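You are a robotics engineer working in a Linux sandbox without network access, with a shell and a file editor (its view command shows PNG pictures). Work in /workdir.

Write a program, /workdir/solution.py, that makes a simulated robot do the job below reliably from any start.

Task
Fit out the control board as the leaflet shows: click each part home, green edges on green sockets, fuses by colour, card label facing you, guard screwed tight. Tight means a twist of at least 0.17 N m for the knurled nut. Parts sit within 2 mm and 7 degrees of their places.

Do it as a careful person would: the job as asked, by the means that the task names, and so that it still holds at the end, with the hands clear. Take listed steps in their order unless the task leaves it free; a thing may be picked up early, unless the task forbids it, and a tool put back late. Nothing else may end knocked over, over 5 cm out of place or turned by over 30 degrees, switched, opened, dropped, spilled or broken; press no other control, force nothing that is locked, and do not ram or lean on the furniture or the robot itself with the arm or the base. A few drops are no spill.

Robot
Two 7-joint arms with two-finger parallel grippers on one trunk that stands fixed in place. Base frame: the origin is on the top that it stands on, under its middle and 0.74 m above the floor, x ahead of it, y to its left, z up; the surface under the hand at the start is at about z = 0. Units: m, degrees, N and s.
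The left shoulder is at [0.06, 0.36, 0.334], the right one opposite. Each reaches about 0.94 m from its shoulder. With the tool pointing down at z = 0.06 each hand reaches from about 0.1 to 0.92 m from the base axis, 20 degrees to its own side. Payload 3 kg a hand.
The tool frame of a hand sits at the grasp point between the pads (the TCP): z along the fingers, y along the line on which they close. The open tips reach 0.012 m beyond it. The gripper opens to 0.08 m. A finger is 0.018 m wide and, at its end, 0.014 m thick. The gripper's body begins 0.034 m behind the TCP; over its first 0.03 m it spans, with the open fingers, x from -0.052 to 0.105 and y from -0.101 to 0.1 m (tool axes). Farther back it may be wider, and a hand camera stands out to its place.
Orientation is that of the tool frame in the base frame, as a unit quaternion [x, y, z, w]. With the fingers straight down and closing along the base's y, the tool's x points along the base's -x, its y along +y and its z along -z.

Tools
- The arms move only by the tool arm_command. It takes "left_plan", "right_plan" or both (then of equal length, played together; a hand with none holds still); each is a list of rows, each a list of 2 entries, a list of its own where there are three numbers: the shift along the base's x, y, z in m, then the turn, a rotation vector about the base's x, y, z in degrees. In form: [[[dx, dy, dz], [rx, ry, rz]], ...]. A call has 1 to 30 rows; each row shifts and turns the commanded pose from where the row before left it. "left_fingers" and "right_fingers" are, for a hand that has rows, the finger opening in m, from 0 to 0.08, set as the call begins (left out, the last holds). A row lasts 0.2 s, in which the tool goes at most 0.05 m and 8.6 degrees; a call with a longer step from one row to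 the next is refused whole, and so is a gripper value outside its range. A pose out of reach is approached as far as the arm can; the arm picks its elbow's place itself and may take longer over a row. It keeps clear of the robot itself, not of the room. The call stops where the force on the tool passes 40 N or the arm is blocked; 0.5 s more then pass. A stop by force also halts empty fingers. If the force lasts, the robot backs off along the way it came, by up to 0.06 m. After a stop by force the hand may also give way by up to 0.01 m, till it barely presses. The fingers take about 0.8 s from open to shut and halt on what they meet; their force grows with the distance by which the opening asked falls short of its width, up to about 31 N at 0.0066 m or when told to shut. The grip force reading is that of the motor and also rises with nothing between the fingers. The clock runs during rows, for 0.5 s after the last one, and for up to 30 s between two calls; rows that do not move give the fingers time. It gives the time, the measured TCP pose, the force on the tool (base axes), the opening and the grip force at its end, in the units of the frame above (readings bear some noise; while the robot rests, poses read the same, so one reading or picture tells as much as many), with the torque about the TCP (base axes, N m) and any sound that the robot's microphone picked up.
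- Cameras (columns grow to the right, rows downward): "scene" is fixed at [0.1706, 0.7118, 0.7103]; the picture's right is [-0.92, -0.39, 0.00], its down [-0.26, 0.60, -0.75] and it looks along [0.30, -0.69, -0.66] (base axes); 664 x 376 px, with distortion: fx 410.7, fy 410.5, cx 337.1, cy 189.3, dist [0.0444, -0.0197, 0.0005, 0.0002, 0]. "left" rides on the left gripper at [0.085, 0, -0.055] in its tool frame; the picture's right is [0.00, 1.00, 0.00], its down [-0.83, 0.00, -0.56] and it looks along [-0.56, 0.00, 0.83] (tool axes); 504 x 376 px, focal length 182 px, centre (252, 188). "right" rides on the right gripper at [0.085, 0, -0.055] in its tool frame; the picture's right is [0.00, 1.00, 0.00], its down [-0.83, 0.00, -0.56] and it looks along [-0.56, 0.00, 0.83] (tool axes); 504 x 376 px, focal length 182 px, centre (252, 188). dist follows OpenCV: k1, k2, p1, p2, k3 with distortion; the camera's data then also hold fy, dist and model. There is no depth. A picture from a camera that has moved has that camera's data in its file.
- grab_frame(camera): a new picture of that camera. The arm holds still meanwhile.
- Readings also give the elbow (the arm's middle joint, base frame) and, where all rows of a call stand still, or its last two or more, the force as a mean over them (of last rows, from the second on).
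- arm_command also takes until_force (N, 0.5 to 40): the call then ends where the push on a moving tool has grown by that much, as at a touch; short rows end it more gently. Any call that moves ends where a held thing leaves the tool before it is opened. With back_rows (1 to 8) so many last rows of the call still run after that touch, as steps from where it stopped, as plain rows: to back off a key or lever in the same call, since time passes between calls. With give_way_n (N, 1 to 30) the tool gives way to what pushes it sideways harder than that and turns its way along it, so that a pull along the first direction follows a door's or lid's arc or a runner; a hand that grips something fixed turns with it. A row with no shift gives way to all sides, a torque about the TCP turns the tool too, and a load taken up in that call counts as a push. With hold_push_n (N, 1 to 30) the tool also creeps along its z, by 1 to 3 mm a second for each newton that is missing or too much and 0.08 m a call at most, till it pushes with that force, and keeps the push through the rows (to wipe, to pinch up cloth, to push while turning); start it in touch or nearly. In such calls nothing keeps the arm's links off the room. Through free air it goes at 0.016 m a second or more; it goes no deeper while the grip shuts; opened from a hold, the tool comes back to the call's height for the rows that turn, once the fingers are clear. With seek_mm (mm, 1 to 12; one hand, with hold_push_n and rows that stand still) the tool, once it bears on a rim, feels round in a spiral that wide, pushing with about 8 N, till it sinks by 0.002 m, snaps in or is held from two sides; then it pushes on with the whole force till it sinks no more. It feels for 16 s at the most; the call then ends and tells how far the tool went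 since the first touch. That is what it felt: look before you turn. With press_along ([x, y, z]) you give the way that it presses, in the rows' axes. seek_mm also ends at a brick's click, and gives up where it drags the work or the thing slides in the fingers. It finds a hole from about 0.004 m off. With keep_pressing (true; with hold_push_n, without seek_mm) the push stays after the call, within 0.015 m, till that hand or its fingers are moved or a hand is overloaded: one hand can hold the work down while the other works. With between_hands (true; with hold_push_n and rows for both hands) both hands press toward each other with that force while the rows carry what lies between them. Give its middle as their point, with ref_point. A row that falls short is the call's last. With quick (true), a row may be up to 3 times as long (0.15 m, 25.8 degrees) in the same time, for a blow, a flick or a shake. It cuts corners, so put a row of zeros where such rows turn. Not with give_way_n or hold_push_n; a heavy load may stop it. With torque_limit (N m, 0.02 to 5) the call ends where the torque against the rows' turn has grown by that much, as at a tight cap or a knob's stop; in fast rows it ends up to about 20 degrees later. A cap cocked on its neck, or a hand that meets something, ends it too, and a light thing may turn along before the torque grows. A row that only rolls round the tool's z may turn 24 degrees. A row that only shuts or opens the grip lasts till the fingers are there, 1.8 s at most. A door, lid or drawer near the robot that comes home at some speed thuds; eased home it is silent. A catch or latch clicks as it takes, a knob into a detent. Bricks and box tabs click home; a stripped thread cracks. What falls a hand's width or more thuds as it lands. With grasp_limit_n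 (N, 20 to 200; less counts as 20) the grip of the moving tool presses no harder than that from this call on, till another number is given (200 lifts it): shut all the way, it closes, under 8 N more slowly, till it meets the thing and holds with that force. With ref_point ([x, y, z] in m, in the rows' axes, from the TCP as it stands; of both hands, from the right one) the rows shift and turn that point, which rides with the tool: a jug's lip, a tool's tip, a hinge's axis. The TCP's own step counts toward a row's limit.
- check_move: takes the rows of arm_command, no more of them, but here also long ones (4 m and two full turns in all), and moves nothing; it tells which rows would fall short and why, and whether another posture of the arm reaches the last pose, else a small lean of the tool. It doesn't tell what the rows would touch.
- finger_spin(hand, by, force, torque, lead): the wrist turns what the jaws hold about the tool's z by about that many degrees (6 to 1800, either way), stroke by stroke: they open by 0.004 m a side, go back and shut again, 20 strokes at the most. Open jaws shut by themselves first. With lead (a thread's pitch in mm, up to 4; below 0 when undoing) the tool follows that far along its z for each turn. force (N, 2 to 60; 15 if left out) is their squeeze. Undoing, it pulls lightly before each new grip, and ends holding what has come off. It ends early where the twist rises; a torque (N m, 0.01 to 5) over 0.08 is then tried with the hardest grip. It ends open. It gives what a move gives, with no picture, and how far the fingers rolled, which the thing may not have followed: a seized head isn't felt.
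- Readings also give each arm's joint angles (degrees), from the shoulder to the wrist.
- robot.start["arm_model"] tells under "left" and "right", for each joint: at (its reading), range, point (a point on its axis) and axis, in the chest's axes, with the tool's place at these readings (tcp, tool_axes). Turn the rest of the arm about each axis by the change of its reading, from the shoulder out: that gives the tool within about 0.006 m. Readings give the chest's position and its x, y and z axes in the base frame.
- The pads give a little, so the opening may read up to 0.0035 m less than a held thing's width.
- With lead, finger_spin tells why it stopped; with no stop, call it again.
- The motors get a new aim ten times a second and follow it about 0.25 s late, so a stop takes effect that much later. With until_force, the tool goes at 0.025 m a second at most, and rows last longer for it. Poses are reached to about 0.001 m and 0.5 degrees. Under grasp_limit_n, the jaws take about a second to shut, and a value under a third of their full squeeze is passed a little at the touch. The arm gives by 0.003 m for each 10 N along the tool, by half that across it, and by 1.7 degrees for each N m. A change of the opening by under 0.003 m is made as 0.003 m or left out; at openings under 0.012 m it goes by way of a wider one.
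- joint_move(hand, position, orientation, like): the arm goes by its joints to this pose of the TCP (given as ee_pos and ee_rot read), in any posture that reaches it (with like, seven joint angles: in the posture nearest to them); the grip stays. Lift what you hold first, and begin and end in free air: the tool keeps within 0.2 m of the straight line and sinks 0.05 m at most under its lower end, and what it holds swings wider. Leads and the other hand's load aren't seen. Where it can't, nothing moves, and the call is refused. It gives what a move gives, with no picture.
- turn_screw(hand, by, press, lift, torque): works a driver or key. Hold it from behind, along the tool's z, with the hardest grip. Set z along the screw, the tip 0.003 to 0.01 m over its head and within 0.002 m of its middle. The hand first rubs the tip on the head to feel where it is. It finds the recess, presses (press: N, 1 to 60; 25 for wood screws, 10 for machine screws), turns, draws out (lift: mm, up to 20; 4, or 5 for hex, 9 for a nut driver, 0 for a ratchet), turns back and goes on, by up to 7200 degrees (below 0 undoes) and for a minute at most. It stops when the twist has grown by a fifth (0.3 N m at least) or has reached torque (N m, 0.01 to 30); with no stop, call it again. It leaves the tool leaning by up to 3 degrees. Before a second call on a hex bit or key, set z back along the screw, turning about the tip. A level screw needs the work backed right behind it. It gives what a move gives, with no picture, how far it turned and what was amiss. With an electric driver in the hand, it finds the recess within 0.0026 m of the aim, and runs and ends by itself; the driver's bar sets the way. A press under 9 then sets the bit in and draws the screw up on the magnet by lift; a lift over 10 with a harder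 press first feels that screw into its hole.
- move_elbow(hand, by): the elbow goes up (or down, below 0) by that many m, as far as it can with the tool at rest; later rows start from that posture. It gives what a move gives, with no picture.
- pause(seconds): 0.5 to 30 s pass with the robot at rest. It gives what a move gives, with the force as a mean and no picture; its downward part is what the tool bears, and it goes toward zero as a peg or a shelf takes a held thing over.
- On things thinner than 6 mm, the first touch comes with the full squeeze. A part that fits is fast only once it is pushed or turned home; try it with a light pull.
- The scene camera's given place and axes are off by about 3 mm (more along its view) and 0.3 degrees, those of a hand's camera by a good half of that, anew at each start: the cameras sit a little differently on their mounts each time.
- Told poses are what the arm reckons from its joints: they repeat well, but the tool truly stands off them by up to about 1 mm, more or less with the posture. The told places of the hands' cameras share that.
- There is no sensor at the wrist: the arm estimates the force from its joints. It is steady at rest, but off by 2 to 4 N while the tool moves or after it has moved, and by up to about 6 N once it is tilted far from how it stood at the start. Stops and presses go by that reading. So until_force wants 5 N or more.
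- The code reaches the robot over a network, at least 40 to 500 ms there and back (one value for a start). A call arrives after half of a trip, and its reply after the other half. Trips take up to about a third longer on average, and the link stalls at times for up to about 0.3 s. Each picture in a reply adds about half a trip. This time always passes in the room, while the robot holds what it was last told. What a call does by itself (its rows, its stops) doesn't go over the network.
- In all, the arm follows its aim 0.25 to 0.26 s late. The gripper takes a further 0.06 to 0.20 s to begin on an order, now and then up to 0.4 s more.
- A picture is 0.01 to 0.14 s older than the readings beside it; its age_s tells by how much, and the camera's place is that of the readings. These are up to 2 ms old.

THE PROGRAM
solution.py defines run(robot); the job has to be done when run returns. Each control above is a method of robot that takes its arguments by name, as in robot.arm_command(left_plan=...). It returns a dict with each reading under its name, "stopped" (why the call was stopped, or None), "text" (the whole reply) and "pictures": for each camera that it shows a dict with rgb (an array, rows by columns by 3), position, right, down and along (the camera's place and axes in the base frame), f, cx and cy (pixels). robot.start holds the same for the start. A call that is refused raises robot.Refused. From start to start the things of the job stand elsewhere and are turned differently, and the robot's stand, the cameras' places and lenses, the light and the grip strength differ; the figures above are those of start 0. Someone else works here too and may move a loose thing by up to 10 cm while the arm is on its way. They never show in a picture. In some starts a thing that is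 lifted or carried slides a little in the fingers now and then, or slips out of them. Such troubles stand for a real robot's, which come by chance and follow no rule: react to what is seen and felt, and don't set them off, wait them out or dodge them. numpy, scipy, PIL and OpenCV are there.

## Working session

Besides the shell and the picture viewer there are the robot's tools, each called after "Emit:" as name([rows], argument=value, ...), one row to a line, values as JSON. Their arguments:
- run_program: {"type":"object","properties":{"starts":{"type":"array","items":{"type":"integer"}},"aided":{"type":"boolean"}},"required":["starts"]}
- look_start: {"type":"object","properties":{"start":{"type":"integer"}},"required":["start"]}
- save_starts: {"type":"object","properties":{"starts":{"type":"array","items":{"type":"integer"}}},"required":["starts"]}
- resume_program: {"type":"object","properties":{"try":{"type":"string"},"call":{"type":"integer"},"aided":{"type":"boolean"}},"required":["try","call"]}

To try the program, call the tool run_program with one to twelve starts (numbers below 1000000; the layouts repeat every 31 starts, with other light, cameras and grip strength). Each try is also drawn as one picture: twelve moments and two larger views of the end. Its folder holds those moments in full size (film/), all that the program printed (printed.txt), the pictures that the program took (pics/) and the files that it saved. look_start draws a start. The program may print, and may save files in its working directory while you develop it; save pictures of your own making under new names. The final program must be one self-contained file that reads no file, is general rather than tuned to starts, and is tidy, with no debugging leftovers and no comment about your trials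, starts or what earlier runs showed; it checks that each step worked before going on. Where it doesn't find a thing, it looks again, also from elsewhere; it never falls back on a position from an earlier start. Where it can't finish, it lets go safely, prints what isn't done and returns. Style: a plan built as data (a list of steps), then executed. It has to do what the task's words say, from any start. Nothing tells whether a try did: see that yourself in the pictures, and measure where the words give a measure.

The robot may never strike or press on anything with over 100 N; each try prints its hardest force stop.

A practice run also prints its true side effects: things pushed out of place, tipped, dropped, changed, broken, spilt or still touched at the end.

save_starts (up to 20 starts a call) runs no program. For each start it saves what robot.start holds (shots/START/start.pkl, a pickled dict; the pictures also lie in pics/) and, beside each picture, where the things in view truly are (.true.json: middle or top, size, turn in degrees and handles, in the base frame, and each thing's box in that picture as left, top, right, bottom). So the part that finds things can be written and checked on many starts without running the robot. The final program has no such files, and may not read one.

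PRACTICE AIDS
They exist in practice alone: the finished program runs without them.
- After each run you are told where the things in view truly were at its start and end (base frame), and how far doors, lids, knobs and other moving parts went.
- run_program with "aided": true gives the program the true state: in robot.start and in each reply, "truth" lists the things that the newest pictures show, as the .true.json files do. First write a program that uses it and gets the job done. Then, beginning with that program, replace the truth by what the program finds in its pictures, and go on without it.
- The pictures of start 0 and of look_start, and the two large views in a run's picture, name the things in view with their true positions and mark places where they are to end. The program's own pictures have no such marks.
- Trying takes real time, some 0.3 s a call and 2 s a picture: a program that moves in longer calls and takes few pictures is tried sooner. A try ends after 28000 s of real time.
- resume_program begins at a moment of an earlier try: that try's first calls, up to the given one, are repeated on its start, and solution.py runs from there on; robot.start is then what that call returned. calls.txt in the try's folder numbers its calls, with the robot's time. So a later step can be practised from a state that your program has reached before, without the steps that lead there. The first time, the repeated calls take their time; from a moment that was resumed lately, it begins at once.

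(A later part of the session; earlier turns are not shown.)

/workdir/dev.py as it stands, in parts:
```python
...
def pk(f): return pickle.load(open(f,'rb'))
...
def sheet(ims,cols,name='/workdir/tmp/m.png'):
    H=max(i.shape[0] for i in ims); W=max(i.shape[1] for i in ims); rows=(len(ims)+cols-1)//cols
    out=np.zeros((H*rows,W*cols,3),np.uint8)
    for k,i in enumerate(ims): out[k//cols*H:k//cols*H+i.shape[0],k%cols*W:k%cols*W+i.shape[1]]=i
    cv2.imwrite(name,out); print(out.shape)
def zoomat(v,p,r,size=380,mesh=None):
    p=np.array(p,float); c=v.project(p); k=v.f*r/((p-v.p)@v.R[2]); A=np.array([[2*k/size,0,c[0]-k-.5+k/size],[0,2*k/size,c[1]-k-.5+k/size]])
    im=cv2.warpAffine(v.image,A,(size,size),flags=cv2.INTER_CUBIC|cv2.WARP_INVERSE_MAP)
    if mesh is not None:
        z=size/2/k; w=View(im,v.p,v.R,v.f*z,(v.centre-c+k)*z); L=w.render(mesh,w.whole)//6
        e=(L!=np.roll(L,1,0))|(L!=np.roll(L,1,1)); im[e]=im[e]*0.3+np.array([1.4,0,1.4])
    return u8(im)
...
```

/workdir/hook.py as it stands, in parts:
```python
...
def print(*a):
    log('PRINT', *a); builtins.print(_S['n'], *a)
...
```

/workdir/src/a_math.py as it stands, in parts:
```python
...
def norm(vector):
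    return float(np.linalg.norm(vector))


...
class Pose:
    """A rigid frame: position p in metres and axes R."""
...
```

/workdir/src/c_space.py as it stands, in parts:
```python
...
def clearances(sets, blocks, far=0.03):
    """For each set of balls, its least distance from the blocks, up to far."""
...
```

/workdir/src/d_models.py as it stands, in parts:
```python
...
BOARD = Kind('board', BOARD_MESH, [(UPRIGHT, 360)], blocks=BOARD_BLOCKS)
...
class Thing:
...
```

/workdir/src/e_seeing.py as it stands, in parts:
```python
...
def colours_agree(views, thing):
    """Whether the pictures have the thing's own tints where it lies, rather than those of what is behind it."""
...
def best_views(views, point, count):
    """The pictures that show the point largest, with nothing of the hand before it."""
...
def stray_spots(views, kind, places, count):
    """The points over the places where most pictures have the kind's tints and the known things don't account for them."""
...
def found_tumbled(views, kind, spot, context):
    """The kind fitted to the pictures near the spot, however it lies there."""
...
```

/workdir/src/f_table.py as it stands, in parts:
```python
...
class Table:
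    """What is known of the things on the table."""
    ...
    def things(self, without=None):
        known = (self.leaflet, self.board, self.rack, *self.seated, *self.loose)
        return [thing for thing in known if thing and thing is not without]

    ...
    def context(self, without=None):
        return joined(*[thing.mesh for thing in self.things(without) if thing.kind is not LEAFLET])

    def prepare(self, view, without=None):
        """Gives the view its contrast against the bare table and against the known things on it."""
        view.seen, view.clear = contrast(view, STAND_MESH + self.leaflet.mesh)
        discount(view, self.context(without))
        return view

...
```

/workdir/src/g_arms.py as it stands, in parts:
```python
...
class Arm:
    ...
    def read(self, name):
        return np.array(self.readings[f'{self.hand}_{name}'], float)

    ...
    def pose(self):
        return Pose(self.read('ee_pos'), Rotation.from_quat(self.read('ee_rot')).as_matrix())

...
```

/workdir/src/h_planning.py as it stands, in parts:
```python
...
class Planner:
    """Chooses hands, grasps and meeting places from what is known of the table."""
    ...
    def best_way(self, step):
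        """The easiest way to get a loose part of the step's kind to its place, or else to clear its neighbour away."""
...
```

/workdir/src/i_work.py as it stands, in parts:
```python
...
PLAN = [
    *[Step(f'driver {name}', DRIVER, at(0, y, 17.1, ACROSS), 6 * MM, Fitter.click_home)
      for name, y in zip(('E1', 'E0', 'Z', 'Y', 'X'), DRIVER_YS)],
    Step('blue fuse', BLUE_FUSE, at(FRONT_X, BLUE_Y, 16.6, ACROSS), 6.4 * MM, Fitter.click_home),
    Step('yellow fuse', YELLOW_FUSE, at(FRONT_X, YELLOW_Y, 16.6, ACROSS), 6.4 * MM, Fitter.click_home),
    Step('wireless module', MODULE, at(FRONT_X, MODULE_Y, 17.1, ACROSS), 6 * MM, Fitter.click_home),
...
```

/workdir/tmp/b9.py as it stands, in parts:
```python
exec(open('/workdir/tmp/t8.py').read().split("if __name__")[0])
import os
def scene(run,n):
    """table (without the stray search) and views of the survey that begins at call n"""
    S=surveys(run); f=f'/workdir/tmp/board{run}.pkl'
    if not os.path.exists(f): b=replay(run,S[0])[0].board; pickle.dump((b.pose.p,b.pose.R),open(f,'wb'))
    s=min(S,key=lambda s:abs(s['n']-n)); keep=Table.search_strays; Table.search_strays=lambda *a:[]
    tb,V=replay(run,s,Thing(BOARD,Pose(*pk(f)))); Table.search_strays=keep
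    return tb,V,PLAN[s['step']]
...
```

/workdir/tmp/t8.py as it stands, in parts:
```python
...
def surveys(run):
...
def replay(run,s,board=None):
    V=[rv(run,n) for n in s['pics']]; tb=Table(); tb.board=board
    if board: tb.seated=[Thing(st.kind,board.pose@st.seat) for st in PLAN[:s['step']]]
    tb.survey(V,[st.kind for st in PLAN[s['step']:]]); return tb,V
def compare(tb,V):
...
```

```bash
cd /workdir; cat src/i_work.py; cat hook.py chaos.py dev.py sub.py sh.sh
```

```text
# ---------------------------------------------------------------- the work

LOOKOUTS = [                    # camera places (x, y to the hand's own side, z), for a first and for a further look
    [(0.40, 0.42, 0.38), (0.40, 0.15, 0.38), (0.26, 0.15, 0.27), (0.27, 0.42, 0.27)],
    [(0.44, 0.28, 0.39), (0.33, 0.28, 0.25), (0.33, 0.06, 0.25), (0.22, 0.20, 0.23)]]
LOOKING_DOWN = Ry(34.2) @ DOWN
TRIES = 8
PITCH = 1 * MM                  # of the studs' thread


class Fitter:
    """Carries out the steps with both arms."""

    def __init__(self, robot):
        readings = dict(robot.start)
        self.arms = {hand: Arm(robot, readings, hand) for hand in SIDES}
        self.table = Table()
        self.planner = Planner(self.table)
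        self.looks = 0          # how many sets of lookouts the present knowledge comes from

    # getting about

    def travel(self, arm, goal, fingers=None, then=()):
        """Takes the hand through free air to the goal, in a posture in which it can go on through the poses."""
        blocks = self.table.blocks() + TABLE_TOP + self.arms[OTHER[arm.hand]].blocks()
        chain = easy_chain(arm.hand, [goal, *then])
        if fingers and abs(arm.opening - fingers) > 2 * MM:
            arm.set_fingers(fingers)
        for posture in [] if chain is None else route(arm.hand, arm.joints, chain[0], arm.balls(), blocks):
            before = arm.joints
            if arm.swing(posture):
                arm.swing(before)
                break
        if not arm.is_at(goal) or (then and not arm.can_follow(then)):
            self.planner.bar(arm.hand, goal)
            raise Unreachable(f'the {arm.hand} hand does not get to {np.round(goal.p, 2)}')

    def rest(self, arm):
        if not arm.is_at(rest_pose(arm.hand), 0.02):
            self.travel(arm, rest_pose(arm.hand))

    def clear_for(self, arm):
        self.rest(self.arms[OTHER[arm.hand]])

    # looking

    def survey(self, wanted):
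        """Looks the table over from above; when called again at once, from further places too."""
        views = []
        self.looks = min(self.looks + 1, len(LOOKOUTS))
        for arm in sorted(self.arms.values(), key=lambda arm: arm.is_at(rest_pose(arm.hand), 0.02)):
            pictures = []
            for x, y, z in itertools.chain(*LOOKOUTS[:self.looks]):
                with contextlib.suppress(Unreachable):
                    self.travel(arm, Pose((x, y * SIDES[arm.hand], z) - LOOKING_DOWN @ CAMERA.p, LOOKING_DOWN), 0.08)
                    pictures.append(arm.picture())
            if len(pictures) > 2:
                arm.mount, arm.white = mount_shift(pictures), table_colour(pictures)
            views += [hand_view(picture, arm.opening, arm.mount, arm.white) for picture in pictures]
            self.rest(arm)
        self.table.survey(views, wanted)
        self.planner.known.clear()

    def look_again(self, arm, thing):
        """The loose thing as the hand's camera now shows it, at or near the place where it was."""
        views, context = [self.table.prepare(arm.look(), thing)], self.table.context(thing)
        fits = [right_way_round(views, refined(views, thing, context=context), 8)]
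        if fits[0].share < 0.55 or thing.kind is NUT:
            fits.append(recognised(views, [thing.kind], thing.middle, thing.level, context, 0.025))
        seen = max(filter(None, fits), key=lambda fit: fit.merit * (1.05 if fit is fits[0] else 1))
        if not believed(seen):
            raise Lost(f'the {thing.kind.name} is no longer where it was')
        self.table.loose[self.table.loose.index(thing)] = seen
        return seen

    # taking, passing and putting down

    def fetch(self, step):
        """Gets a part of the step's kind into a hand that can seat it, and gives that arm."""
        for _ in range(10):
            way = self.planner.best_way(step)
            if not way:
                self.planner.barred.clear()
                raise Lost(f'no {step.kind.name} is found within reach')
            arm = self.arms[way.hand]
            if not self.take(arm, way.thing, way.grasp):
                continue
            if not way.in_place:
                lifted = arm.pose.raised(LIFT)
                arm.follow(line(arm.pose, lifted, 0.005) + line(lifted, lifted.backed(HOVER), 0.015))
            if way.aside:
                self.put_down(arm, way.aside)
            else:
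                return self.pass_on(arm, way) if way.meeting else arm
        raise Setback(f'the {step.kind.name} does not come to hand')

    def take(self, arm, thing, grasp):
        """Takes hold of the thing, unless the hand doesn't get there or a closer look shows it lying otherwise."""
        hover, *onward = approach(thing.pose @ grasp.pose)
        self.clear_for(arm)
        try:
            self.travel(arm, hover, grasp.width + SPARE, onward)
        except Unreachable:
            return False
        seen = self.look_again(arm, thing)
        if norm(seen.middle - thing.middle) > 0.006 or norm(turn_between(seen.pose.R, thing.pose.R)) > 10:
            return False
        grasp = self.planner.eased(seen, grasp) or grasp
        tool = seen.pose @ grasp.pose
        arm.follow(line(arm.pose, tool.backed(0.04), 0.012) + line(tool.backed(0.04), tool.backed(0.025)))
        if not (self.reach_in(arm, tool, seen) and arm.pinch(grasp)):
            self.planner.bar(arm.hand, tool)
            arm.move_to(tool.backed(HOVER))
            raise Lost(f'the {arm.hand} hand did not get hold of the {thing.kind.name}')
        self.table.loose.remove(seen)
        arm.hold(seen.kind, grasp, seen.pose.R)
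        return True

    def reach_in(self, arm, tool, thing):
        """Lowers the open fingers round the thing, down to its support if that is close. Tells if they got there."""
        tips = carried(hand_balls(round(arm.opening / MM)), [tool])
        if clearances(tips, self.table.blocks(thing) + TABLE_TOP)[0] > 1.2 * MM:
            arm.feel_to(tool)
        elif not (arm.feel_to(tool.raised(0.002)) or arm.feel_to(tool.raised(-0.0045))):
            arm.move_to(tool)
        return arm.is_at(tool)

    def put_down(self, arm, pose):
        """Sets the load down at the pose and draws the hand back."""
        tool = pose @ arm.load.pose.inverse()
        self.travel(arm, tool.backed(HOVER).raised(LIFT), then=[tool.raised(LIFT), tool])
        arm.move_to(tool.raised(0.010), 0.015)
        arm.feel_to(tool.raised(-0.004))
        self.table.loose.append(Thing(arm.load.kind, pose))
        arm.release(SPARE)
        arm.move_to(tool.backed(HOVER), 0.015)

    def pass_on(self, giver, way):
        """Holds the load out for the other hand to take, and gives that arm."""
        taker, second = self.arms[OTHER[giver.hand]], way.second
        offered = way.meeting @ way.grasp.pose
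        self.travel(giver, offered, then=[offered.backed(HOVER)])
        giver.inspect_load(giver.look())
        tool = giver.held.pose @ second.pose
        self.travel(taker, tool.backed(0.045), second.width + SPARE, [tool])
        try:
            seen = self.look_at_offer(taker, giver)
            tool = Pose(seen.middle - giver.held.middle) @ tool
            taker.move_to(tool.backed(0.018), 0.012)
            taker.feel_to(tool)
            if not (taker.is_at(tool, 0.0025) and taker.pinch(second)):
                self.planner.bar(taker.hand, tool)
                raise Setback(f'the {taker.hand} hand did not get hold of the {seen.kind.name}')
        except Setback:
            taker.move_to(tool.backed(HOVER), 0.015)
            raise
        taker.hold(seen.kind, second, UPRIGHT)
        giver.release(SPARE)
        giver.move_to(giver.pose.backed(HOVER), 0.015)
        self.rest(giver)
        return taker

    def look_at_offer(self, taker, giver):
        """The part that the giver holds out, as the taker's camera shows it."""
        pads = pads_mesh(giver.opening).placed(giver.pose)
        return refined([taker.look()], giver.held, (2, 2, 2, 0.5), (2.0, 1.2, 0.8, 0.6), context=pads)

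    # seating

    def aim(self, arm, step):
        """Hovers over the step's place, looks at it and at the load, and gives the tool's pose with the part home."""
        effort, seat = self.planner.seating(arm.hand, arm.load.pose, arm.grasp.width, step)
        if effort == NEVER:
            raise Setback(f'the {arm.hand} hand does not reach the place')
        home = self.table.board.pose @ seat @ arm.load.pose.inverse()
        self.travel(arm, home.raised(step.rim + 0.02), then=[home])
        view = arm.look()
        seated = joined(*[thing.mesh for thing in self.table.seated])
        hidden = View(view.image, view.p, view.R, view.f, view.centre, view.blocker + arm.held.mesh + seated)
        board = refined([hidden], self.table.board, (3, 3, 1.5, 1), (1.6, 1.0, 0.6, 0.6), 2)
        arm.inspect_load(view, board.mesh + seated)
        if is_turned_about([view], arm.held, 15):
            raise Setback(f'the {step.kind.name} is held the wrong way round')
        return board.pose @ seat @ arm.load.pose.inverse()

    def lower(self, arm, home, step):
        """Lowers the load until it bears on something, and tells how far it then is above home."""
        above = home.raised(step.rim + 0.005)
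        if arm.pose.p[2] < above.p[2]:
            arm.shift(Z * (above.p[2] - arm.pose.p[2]), 0.005)
        arm.move_to(above, 0.008)
        if arm.feel_to(home.raised(-0.003)):
            arm.bear_down(6)
        return arm.pose.p[2] - home.p[2]

    def gauge(self, arm, step):
        """Like aim, whose picture leaves open how far off the load is along the line of sight: setting it on the rim tells."""
        home = self.aim(arm, step)
        self.lower(arm, (home @ arm.load.pose).turned(Rz(step.skew)) @ arm.load.pose.inverse(), step)
        touched = arm.pose.p[2] - step.rim
        if abs(touched - home.p[2]) > 0.002:
            arm.shift(Z * 0.01, 0.005)
            home = self.aim(arm, step)
        sight = home.R @ (CAMERA.p - arm.load.pose.p)
        return home.shifted(sight * np.clip(touched - home.p[2], -0.004, 0.004) / sight[2])

    def leave(self, arm, step):
        """Lets go of the seated load and lifts the hand off."""
        self.table.seated.append(Thing(step.kind, self.table.board.pose @ step.seat))
        arm.release(0.008)
        arm.shift(Z * 0.05, 0.015)

    def click_home(self, arm, step):
        arm.clicked = False
        for radius in (1.2, 2.5, 3.5):
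            home = self.gauge(arm, step)
            if self.lower(arm, home, step) > step.rim - MM:
                arm.bear_down(10, seek_mm=radius)
            if arm.pose.p[2] - home.p[2] < step.rim - MM and self.press(arm, home):
                return self.leave(arm, step)
            arm.shift(Z * 0.02, 0.005)
        raise Setback(f'the {step.kind.name} does not click home')

    def press(self, arm, home):
        """Presses straight down, harder and harder, until the load clicks home, and then eases off."""
        start, given = arm.force, np.zeros(3)
        for _ in range(14):
            if arm.clicked or arm.force[2] > 32 or arm.pose.p[2] < home.p[2] - 0.007:
                break
            shift = np.r_[(arm.force - start)[:2] * 0.1, max((arm.force[2] - 35) * 0.3, -2)] * MM
            given += shift
            if arm.play([[shift.tolist(), STILL[1]], STILL]):
                return arm.clicked
        if arm.force[2] > 6:
            arm.shift(np.r_[-given[:2], (arm.force[2] - 3) * 0.3 * MM], 0.005)
        return arm.clicked

    def lay_on(self, arm, step):
        for _ in range(3):
            home = self.aim(arm, step)
            if self.lower(arm, home, step) > 0.004:
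                arm.bear_down(8, seek_mm=3.5)
            if arm.pose.p[2] - home.p[2] < 0.003:
                return self.leave(arm, step)
            arm.shift(Z * 0.02, 0.005)
        raise Setback(f'the {step.kind.name} does not go down over the posts')

    def screw_on(self, arm, step):
        """Starts the nut on its stud and runs it down until it is tight."""
        _, start, sweep = self.planner.stroke(arm.hand, step)
        for _ in range(3):
            if self.table.is_at_place(arm.held, step):
                seat = Pose(np.r_[arm.held.pose.p[:2], step.seat.p[2]])
                arm.bear_down(6)
            else:
                home = self.gauge(arm, step)
                seat = home @ arm.load.pose
                self.lower(arm, home, step)
            if self.start_thread(arm, sweep):
                break
            arm.shift(Z * 0.02, 0.005)
        else:
            raise Setback('the nut does not take on its stud')
        arm.load = None
        try:
            self.run_down(arm, Pose(seat.p + Z * arm.grasp.pose.p[2], start), step.rim, sweep)
        finally:
            arm.release(SPARE)
            arm.shift(Z * 0.05, 0.015)
        self.table.seated.append(Thing(NUT, seat))

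    def start_thread(self, arm, sweep):
        """Turns the held nut about its own axis, and tells whether it then withstands a light pull."""
        nut, grip = arm.held.pose, arm.load.pose.inverse()
        arm.follow([nut.turned(Rz(-turn)).raised(-PITCH * turn / 360) @ grip for turn in np.arange(7.5, sweep + 1, 7.5)])
        before = arm.pose
        arm.shift(Z * 0.005, 0.002)
        holds = arm.pose.p[2] - before.p[2] < 1.5 * MM
        if holds:
            arm.shift(Z * -0.004)
        return holds

    def run_down(self, arm, low, height, sweep):
        """Makes strokes until the twist rises twice running, and then lets a deep grip slip on the tight nut."""
        turned, firm = sweep, 0
        while firm < 2:
            if turned > 12 * 360:
                raise Lost('the nut does not get tight')
            above = max(height - PITCH * turned / 360, 0)
            self.grip_again(arm, low.raised(above))
            stopped = arm.roll(-sweep, min(PITCH * sweep / 360, above), torque_limit=0.27)
            turned, firm = turned + arm.rolled_from(low), firm + 1 if stopped else 0
        for _ in range(2):
            self.grip_again(arm, low.raised(-1.5 * MM))
            arm.roll(-min(sweep, 135))

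    def grip_again(self, arm, tool):
        arm.release(SPARE)
        arm.roll(arm.rolled_from(tool))
        arm.move_to(tool)
        arm.set_fingers(0)

    # the whole job

    def get_rid(self, arm):
        """Puts the load down on a free spot, or else on whatever is below it."""
        for _ in range(4):
            with contextlib.suppress(Unreachable):
                return self.put_down(arm, self.planner.spare_pose(arm))
        arm.feel_to(arm.pose.raised(-arm.pose.p[2]))
        arm.release(SPARE)
        arm.shift(Z * HOVER, 0.015)
        raise Lost(f'the {arm.hand} hand has set its load down where it was')

    def recover(self):
        """Puts down whatever is held, and takes both hands out of the way."""
        for arm in sorted(self.arms.values(), key=lambda arm: bool(arm.load)):
            try:
                if arm.load:
                    self.get_rid(arm)
            except Lost as setback:
                print(setback)
                self.looks = 0
            with contextlib.suppress(Unreachable):
                self.rest(arm)

    def carry_out(self, step, wanted):
        """Does one step, with fresh looks and further tries where it goes wrong, and tells whether it is done."""
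        look = not self.looks
        for _ in range(TRIES):
            try:
                if look:
                    self.survey(wanted)
                step.action(self, self.fetch(step), step)
                return True
            except Setback as setback:
                print(f'{step.name}: {setback}')
                self.recover()
                look = isinstance(setback, Lost) or not self.looks
        return False


@dataclass
class Step:
    name: str
    kind: Kind
    seat: Pose          # the part's place in the board's frame
    rim: float          # how far above that it first meets the board
    action: callable
    skew: float = 20    # the turn with which it can't go in


ACROSS = Rz(-90)        # green edges toward the green sockets, and the card's label toward the robot
PLAN = [
    *[Step(f'driver {name}', DRIVER, at(0, y, 17.1, ACROSS), 6 * MM, Fitter.click_home)
      for name, y in zip(('E1', 'E0', 'Z', 'Y', 'X'), DRIVER_YS)],
    Step('blue fuse', BLUE_FUSE, at(FRONT_X, BLUE_Y, 16.6, ACROSS), 6.4 * MM, Fitter.click_home),
    Step('yellow fuse', YELLOW_FUSE, at(FRONT_X, YELLOW_Y, 16.6, ACROSS), 6.4 * MM, Fitter.click_home),
    Step('wireless module', MODULE, at(FRONT_X, MODULE_Y, 17.1, ACROSS), 6 * MM, Fitter.click_home),
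    Step('memory card', CARD, at(FRONT_X, CARD_Y, 14.9, ACROSS), 13.7 * MM, Fitter.click_home),
    Step('guard', GUARD, at(0, 0, 46, ACROSS), 16 * MM, Fitter.lay_on),
    *[Step(f'{name} nut', NUT, at(0, y, 56), 6 * MM, Fitter.screw_on, 0) for name, y in (('right', -POST_Y), ('left', POST_Y))]]


def run(robot):
    fitter = Fitter(robot)
    for arm in fitter.arms.values():
        arm.shift((min(0.5 - arm.pose.p[0], 0), 0, max(0.36 - arm.pose.p[2], 0)), 0.03)
    for done, step in enumerate(PLAN):
        if not fitter.carry_out(step, [later.kind for later in PLAN[done:]]):
            print('Not done:', ', '.join(later.name for later in PLAN[done:]))
            break
    fitter.recover()


# ================= development hooks
import pickle, time, traceback, sys, builtins
np.set_printoptions(precision=4, suppress=True, linewidth=200)
_LOG = open('log.txt', 'w', buffering=1)
_S = dict(n=0, pic=0, clock=0, depth=0, truth=None, fit=None)
def log(*a): builtins.print(f"{_S['n']:4d} {_S['clock']:6.1f} " + ' ' * _S['depth'], *a, file=_LOG)
def print(*a):
    log('PRINT', *a); builtins.print(_S['n'], *a)
def _mm(p): return '[' + ' '.join(f'{v * 1e3:.1f}' for v in p) + ']'
def attitude(R):
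    axis = np.cross(-Z, R[:, 2])
    lean = unit(axis) * np.degrees(np.arctan2(norm(axis), -R[2, 2]))
    return heading(-turn_by(-lean) @ R), lean
def _att(R):
    y, l = attitude(R); return f'y{y:.0f} l{l[0]:.0f},{l[1]:.0f}'
def _d(o):
    if isinstance(o, Arm): return o.hand
    if isinstance(o, Step): return o.name
    if isinstance(o, Pose): return _mm(o.p) + _att(o.R)
    if isinstance(o, Thing): return f'{o.kind.name}{_mm(o.middle)}h{heading(o.pose.R):.0f} up{o.pose.R[2].round(2)} s{o.share:.2f}'
    if isinstance(o, Way): return f'Way({o.cost:.0f} {o.hand} {_d(o.thing)} w{o.grasp.width * 1e3:.1f} meet {_d(o.meeting)} aside {_d(o.aside)})'
    if isinstance(o, (float, np.floating)): return f'{o:.4f}'
    if isinstance(o, (bool, np.bool_, int, str)) or o is None: return str(o)
    return '.'
class Spy:
    def __init__(s, r): s.r = r; s.start = r.start; s.Refused = r.Refused; s.last = dict(r.start)
    def __getattr__(s, name):
        def call(**k):
            _S['n'] += 1
            try: r = getattr(s.r, name)(**k)
            except s.Refused as e: log('REFUSED', name, str(e)[:200]); raise
            _S['clock'] = r.get('clock', _S['clock'])
            if name == 'grab_frame':
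                c = k['camera']; _S['truth'] = r.get('truth')
                pickle.dump(dict(r['pictures'][c], truth=r.get('truth'), reads={a: b for a, b in s.last.items() if a != 'pictures'}), open(f"p{_S['n']:04d}.pkl", 'wb'))
                log('. pic', c)
            elif name == 'check_move':
                bad = [f'{a}: {b}' for a, b in r.items() if 'short' in a]
                if bad: log('. check', str(bad)[:300])
            else:
                s.last.update(r); h = k.get('hand') or ('left' if 'left_plan' in k else 'right')
                o = {a: b for a, b in k.items() if 'plan' not in a and a not in ('like', 'position', 'orientation', 'hand')}
                extra = [l for l in r['text'].split('\n') if not l.startswith(('left', 'right', 'chest', 'clock', 'stopped', 'stops so'))]
                log('.', h[0], name[:5], len(k.get(h + '_plan', ())), ' '.join(f"{a.split('_')[-1]}={b if not isinstance(b, float) else round(b, 4)}" for a, b in o.items()), '->',
                    _d(Pose(r[h + '_ee_pos'], Rotation.from_quat(r[h + '_ee_rot']).as_matrix())), 'F', r[h + '_contact_force'], 'T', r[h + '_wrist_torque'][2], 'op', r[h + '_opening'], r[h + '_grip_force'],
                    'q', ' '.join(f'{q:.0f}' for q in r[h + '_joint angles']), (r['stopped'] or '').split(';')[0][:150], str(extra)[:300] if extra else '')
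            return r
        return call
def _wrap(cls, name):
    f = getattr(cls, name)
    def g(self, *a, **k):
        log(name, *[_d(x) for x in a]); _S['depth'] += 1; t = time.process_time()
        try:
            r = f(self, *a, **k)
        finally: _S['depth'] -= 1
        if r is not None: log(name, '=', _d(r), f'cpu {time.process_time() - t:.1f}')
        if name in ('look_again', 'look_at_offer'): _err(r)
        if name == 'inspect_load': log('  load', _mm(self.load.pose.p - self.grasp.pose.inverse().p), f'sw{turn_between(self.grasp.pose.inverse().R, self.load.pose.R)[1]:.1f}', f's{self.load.share:.2f}'); _err(self.held)
        if name == 'survey':
            for t in self.table.things(): log('  found', _d(t))
        return r
    setattr(cls, name, g)
def _err(thing):
    if _S['truth']:
        t = min(_S['truth'], key=lambda t: norm(t['centre'] - thing.middle)); log('  TRUTH', t['name'], t['centre'], t.get('yaw'), t.get('tilt'), 'err', _mm(thing.middle - t['centre']))
for _n in [n for n, f in vars(Fitter).items() if callable(f) and n not in ('__init__', 'clear_for', 'rest', 'grip_again')]: _wrap(Fitter, _n)
_wrap(Planner, 'best_way'); _wrap(Arm, 'inspect_load')
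for _s in PLAN: _s.action = getattr(Fitter, _s.action.__name__)
_run = run
def run(robot):
    try: _run(Spy(robot))
    except Exception:
        log(traceback.format_exc()); builtins.print(traceback.format_exc()[-400:])
    log('END cpu', time.process_time())

# ================= forced drops (development only)
import random
_rng = random.Random()
_C = dict(mode=None)
_carry = Fitter.carry_out
def _carry_out(self, step, wanted):
    p = 0.2 if step.kind is DRIVER else 0.4
    _C['mode'] = _rng.choice(['board', 'travel']) if _rng.random() < p else None
    return _carry(self, step, wanted)
Fitter.carry_out = _carry_out
def _drop(arm):
    _C['mode'] = None; name = arm.load.kind.name; arm.load = None
    arm.set_fingers(arm.opening + 0.01); log('DROP', name); arm.set_fingers(0)
    raise Lost(f'the {name} slipped (forced)')
_swing = Arm.swing
def _swing2(self, posture):
    if self.load and _C['mode'] == 'travel' and _rng.random() < 0.6:
        _swing(self, self.joints + _rng.uniform(0.1, 0.8) * (posture - self.joints)); _drop(self)
    return _swing(self, posture)
Arm.swing = _swing2
_aim = Fitter.aim
def _aim2(self, arm, step):
    r = _aim(self, arm, step)
    if _C['mode'] == 'board':
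        if step.kind is not NUT or _rng.random() < 0.6: arm.shift((_rng.uniform(-0.02, 0.02), _rng.uniform(-0.02, 0.02), 0.015))
        else: arm.move_to(r.raised(0.012))
        _drop(arm)
    return r
Fitter.aim = _aim2
import pickle,glob,time,sys,json
sys.path.insert(0,"/workdir")
for _f in sorted(glob.glob('/workdir/src/[a-z]_*.py')): exec(compile(open(_f).read(),_f,'exec'))
np.set_printoptions(precision=3,suppress=True,linewidth=170)
def pk(f): return pickle.load(open(f,'rb'))
_M={}
def calib(s,c):
    if (s,c) not in _M:
        P=[pk(f'/workdir/sv/{s}/x_s{k}{c}.pkl') for k in range(4)]; _M[s,c]=mount_shift(P),table_colour(P)
    return _M[s,c]
def hand_of(d): return min(('left','right'),key=lambda h:norm(np.array(d['reads'][h+'_ee_pos'])-d['position']))
def vw(f,s=2):
    d=pk(f); h=hand_of(d); return hand_view(d,d['reads'][h+'_opening'],*calib(s,h[0]))
def truth(s):
    o=[]
    for n in('s1r','s2r','s0r','s3r','s1l','s2l','s0l','s3l'):
        for t in pk(f'/workdir/sv/{s}/x_{n}.pkl')['truth']:
            if not any(t['centre']==u['centre'] for u in o): o.append(t)
    return o
def u8(x): return np.clip(x*140,0,255).astype(np.uint8)[:,:,::-1].copy()
def side(view,mesh,zoom=4,margin=8,win=None):
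    w=win or view.window(mesh,margin)
    if (w[1]-w[0]).min()<3: return [np.zeros((10,10,3),np.uint8)]*3
    L=view.render(mesh,w,zoom); col=expected_colours(mesh)
    a=cv2.resize(view.crop(w),None,fx=zoom,fy=zoom,interpolation=cv2.INTER_CUBIC); b=col[L]
    e=(L//6!=np.roll(L//6,1,0))|(L//6!=np.roll(L//6,1,1)); o=a.copy(); o[e]=o[e]*0.3+np.array([1.4,0,1.4])
    return [u8(x) for x in (a,o,b)]
def sheet(ims,cols,name='/workdir/tmp/m.png'):
    H=max(i.shape[0] for i in ims); W=max(i.shape[1] for i in ims); rows=(len(ims)+cols-1)//cols
    out=np.zeros((H*rows,W*cols,3),np.uint8)
    for k,i in enumerate(ims): out[k//cols*H:k//cols*H+i.shape[0],k%cols*W:k%cols*W+i.shape[1]]=i
    cv2.imwrite(name,out); print(out.shape)
def zoomat(v,p,r,size=380,mesh=None):
    p=np.array(p,float); c=v.project(p); k=v.f*r/((p-v.p)@v.R[2]); A=np.array([[2*k/size,0,c[0]-k-.5+k/size],[0,2*k/size,c[1]-k-.5+k/size]])
    im=cv2.warpAffine(v.image,A,(size,size),flags=cv2.INTER_CUBIC|cv2.WARP_INVERSE_MAP)
    if mesh is not None:
        z=size/2/k; w=View(im,v.p,v.R,v.f*z,(v.centre-c+k)*z); L=w.render(mesh,w.whole)//6
        e=(L!=np.roll(L,1,0))|(L!=np.roll(L,1,1)); im[e]=im[e]*0.3+np.array([1.4,0,1.4])
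    return u8(im)
def yaw_of(R): return np.degrees(np.arctan2(R[1,0],R[0,0]))
def survey_views(s):
    import os
    V=[vw(f'/workdir/sv/{s}/x_s{k}{c}.pkl',s) for k in range(4) for c in 'lr']; f=f'/workdir/tmp/leaf{s}.pkl'
    if not os.path.exists(f): L=find_leaflet(V,NOTHING); pickle.dump((L.p,L.R),open(f,'wb'))
    L=Pose(*pk(f))
    for v in V: v.seen,v.clear=contrast(v,STAND_MESH+LEAFLET_MESH.placed(L))
    return V,L
_RM={}
def rv(run,n):
    """view of picture n of a run, with calibration from its first survey"""
    run=glob.glob(f'/workdir/runs/{run}')[0]; d=pk(f'{run}/p{n:04d}.pkl'); h=hand_of(d)
    if (run,h) not in _RM:
        P=[p for p in map(pk,sorted(glob.glob(run+'/p[0-9]*.pkl'))[:8]) if hand_of(p)==h]; _RM[run,h]=mount_shift(P),table_colour(P)
    v=hand_view(d,d['reads'][h+'_opening'],*_RM[run,h]); v.truth=d['truth']; v.hand=h; v.reads=d['reads']; return v
def near_truth(v,p): return min(v.truth,key=lambda t:norm(np.array(t['centre'])-p))
def sub(f,a,b,n=1):
    f='/workdir/src/'+f+'.py' if '.' not in f else f
    s=open(f).read(); assert s.count(a)>=1,(f,a); open(f,'w').write(s.replace(a,b) if n==0 else s.replace(a,b,n))
def between(f,a,b,new):
    f='/workdir/src/'+f+'.py' if '.' not in f else f
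    s=open(f).read(); i=s.index(a); j=s.index(b,i) if b else len(s); open(f,'w').write(s[:i]+new+s[j:])
#!/bin/sh
# sh.sh run from to [width]
awk -v a=$2 -v b=$3 '$1>=a && $1<=b' runs/$1/log.txt | grep -v -E "  found |\. pic|best_way [a-z]+ |recover|fetch|reach_in [lr]" | sed -E "s/\['stops so far[^]]*\]//; s/ +/ /g; s/arm_c //; s/stopped in //; s/\((left|right) hand\)//; s/the force on the tool changed by as much.*/TOUCH/; s/ cpu [0-9.]+//; s/stepper //g; s/.head pan[^]]*\].,? ?//; s/ T [-0-9.]+//; s/ \[\]//; s/ along=\[0, 0, -1\]//; s/ q( -?[0-9]+){7}//" | cut -d' ' -f2,4- | cut -c1-${4:-150}
```

```bash
cd /workdir; cat tmp/b9.py | head -12; cat > tmp/b10.py <<'EOF'
exec(open('/workdir/tmp/t8.py').read().split("if __name__")[0])
def desc(t): return f'{t.kind.name.split()[-1]}{(t.middle*1e3).round().astype(int)} up{t.pose.R[2].round(2)} s{t.share:.2f}'
for a in sys.argv[1:]:
    run,n=a.split(':'); S=surveys(run); f=f'/workdir/tmp/board{run}.pkl'
    if not os.path.exists(f): b=replay(run,S[0])[0].board; pickle.dump((b.pose.p,b.pose.R),open(f,'wb'))
    s=min(S,key=lambda s:abs(s['n']-int(n))); t0=time.time(); tb,V=replay(run,s,Thing(BOARD,Pose(*pk(f)))); step=PLAN[s['step']]
    t1=time.time(); w=Planner(tb).best_way(step)
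    print(a,step.name,len(V),compare(tb,V),[desc(t) for t in tb.loose if t.kind is step.kind],w and (round(w.cost),w.hand,desc(w.thing),bool(w.meeting),bool(w.aside)),'t%.0f+%.0f'%(t1-t0,time.time()-t1),flush=True)
EOF
(./py tmp/b10.py 029_start98:850 029_start102:878 029_start95:1113 029_start109:1100 029_start102:110 > tmp/o1.txt 2>&1 &) ; ./py tmp/b10.py 025_start35:430 025_start45:623 025_start47:315 025_start60:749 025_start61:570; cat tmp/o1.txt
```

```text
exec(open('/workdir/tmp/t8.py').read().split("if __name__")[0])
import os
def scene(run,n):
    """table (without the stray search) and views of the survey that begins at call n"""
    S=surveys(run); f=f'/workdir/tmp/board{run}.pkl'
    if not os.path.exists(f): b=replay(run,S[0])[0].board; pickle.dump((b.pose.p,b.pose.R),open(f,'wb'))
    s=min(S,key=lambda s:abs(s['n']-n)); keep=Table.search_strays; Table.search_strays=lambda *a:[]
    tb,V=replay(run,s,Thing(BOARD,Pose(*pk(f)))); Table.search_strays=keep
    return tb,V,PLAN[s['step']]
def desc(t): return f'{(t.middle*1e3).round(0)} h{heading(t.pose.R):.0f} tilt{np.degrees(np.arccos(t.pose.R[2,2].clip(-1,1))):.0f} s{t.share:.2f}'
if __name__=='__main__':
  for a in sys.argv[1:]:
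025_start35:430 driver X 16 [] ['driver[402  97  11] up[ 0.   -0.97 -0.26] s0.80'] (781, 'right', 'driver[402  97  11] up[ 0.   -0.97 -0.26] s0.80', False, True) t62+6
025_start45:623 driver X 16 [] ['driver[141 440   8] up[ 0.97  0.   -0.26] s0.83'] (845, 'left', 'driver[141 440   8] up[ 0.97  0.   -0.26] s0.83', False, True) t56+4
025_start47:315 driver X 16 ['MISS stepper driver (-1.012, 0.929, -0.732) tilt 105'] [] None t77+0
025_start60:749 blue fuse 8 [] ['fuse[400 -69   2] up[0.   1.   0.05] s0.78'] (478, 'right', 'fuse[400 -69   2] up[0.   1.   0.05] s0.78', False, True) t27+7
025_start61:570 blue fuse 16 [] ['fuse[ 105 -112    2] up[0.   1.   0.05] s0.49'] (2054, 'right', 'fuse[ 105 -112    2] up[0.   1.   0.05] s0.49', False, True) t42+2
029_start98:850 guard 16 [] ['guard[343  -3  69] up[-0.01 -0.03  1.  ] s0.63'] (113, 'left', 'guard[343  -3  69] up[-0.01 -0.03  1.  ] s0.63', False, False) t84+0
029_start102:878 wireless module 16 ['MISS wireless module (0.282, 0.082, 0.029) tilt 35', 'FALSE wireless module [0.293 0.622 0.006] s0.40'] ['module[293 622   6] up[0. 0. 1.] s0.40'] None t33+1
029_start95:1113 guard 16 [] ['guard[415  25  30] up[-0.25  0.02  0.97] s0.69'] (114, 'left', 'guard[415  25  30] up[-0.25  0.02  0.97] s0.69', False, False) t46+0
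029_start109:1100 left nut 16 [] ['nut[359  65  12] up[-1.  0.  0.] s0.41'] (495, 'right', 'nut[359  65  12] up[-1.  0.  0.] s0.41', False, True) t19+10
029_start102:110 driver E1 16 ['MISS stepper driver (0.357, 0.013, 0.026) tilt 0'] ['driver[320 409   9] up[ 0.97  0.   -0.26] s0.84', 'driver[452  16   9] up[ 0.97  0.   -0.26] s0.80', 'driver[188 165   8] up[ 0.97  0.   -0.26] s0.79', 'driver[175 240   8] up[ 0.97  0.   -0.26] s0.77'] (195, 'right', 'driver[188 165   8] up[ 0.97  0.   -0.26] s0.79', True, False) t67+1
```

```bash
cd /workdir; cat > tmp/b11.py <<'EOF'
exec(open('/workdir/tmp/t8.py').read().split("if __name__")[0])
def desc(t): return f'{t.kind.name.split()[-1]}{(t.middle*1e3).round().astype(int)} up{t.pose.R[2].round(2)} s{t.share:.2f}'
def scene(run,n):
    S=surveys(run); f=f'/workdir/tmp/board{run}.pkl'
    if not os.path.exists(f): b=replay(run,S[0])[0].board; pickle.dump((b.pose.p,b.pose.R),open(f,'wb'))
    s=min(S,key=lambda s:abs(s['n']-n)); keep=Table.search_strays; Table.search_strays=lambda *a:[]
    tb,V=replay(run,s,Thing(BOARD,Pose(*pk(f)))); Table.search_strays=keep
    tb.loose=[t for t in tb.loose if any(norm(t.middle-u['centre'])<0.006 for v in V for u in v.truth)]
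    return tb,V,PLAN[s['step']]
if __name__=='__main__':
  ims=[]
  for a in sys.argv[1:]:
    run,n=a.split(':'); tb,V,step=scene(run,int(n)); kind=step.kind
    places = np.array(list(itertools.product(np.arange(0.04, 0.6, 0.004), np.arange(-0.5, 0.5, 0.004), [0.0])))
    supports = [b for thing in tb.things(tb.leaflet) for b in thing.blocks]
    places = places[clearances(np.c_[places, 0 * places[:, 0]][:, None], supports, 0.05) < 0.04]
    print(a,compare(tb,V))
    for k,spot in enumerate(stray_spots([tb.prepare(v) for v in V],kind,places,3)):
        near=best_views(V,spot,5); f=found_tumbled(near,kind,spot,tb.context())
        print('  ',spot.round(3),f and desc(f),f and colours_agree(near,f),flush=True)
        if k==0 and f: ims+=[zoomat(v,f.middle,0.035,260,m) for m in (None,f.mesh) for v in near[:4]]
  sheet(ims,4)
EOF
./py tmp/b11.py 029_start102:878 029_start102:110
```

```text
029_start102:878 ['MISS wireless module (0.282, 0.082, 0.029) tilt 35']
   [0.288 0.08  0.036] module[284  82  30] up[0.   0.57 0.82] s0.62 True
   [ 0.316 -0.028  0.004] module[319 -16   0] up[ 0.51 -0.86  0.03] s0.11 False
   [0.316 0.208 0.012] module[308 210   6] up[ 0.36 -0.81  0.46] s-0.73 False
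029_start102:110 ['MISS stepper driver (0.357, 0.013, 0.026) tilt 0']
   [0.36  0.012 0.036] driver[358  14  30] up[-0.01  0.04  1.  ] s0.52 True
   [ 0.32  -0.028  0.004] driver[315 -21   4] up[ 0.87  0.01 -0.49] s0.01 False
   [0.316 0.208 0.012] driver[322 206   5] up[ 0.1  -0.42 -0.9 ] s-0.06 False
(1040, 1040, 3)
```

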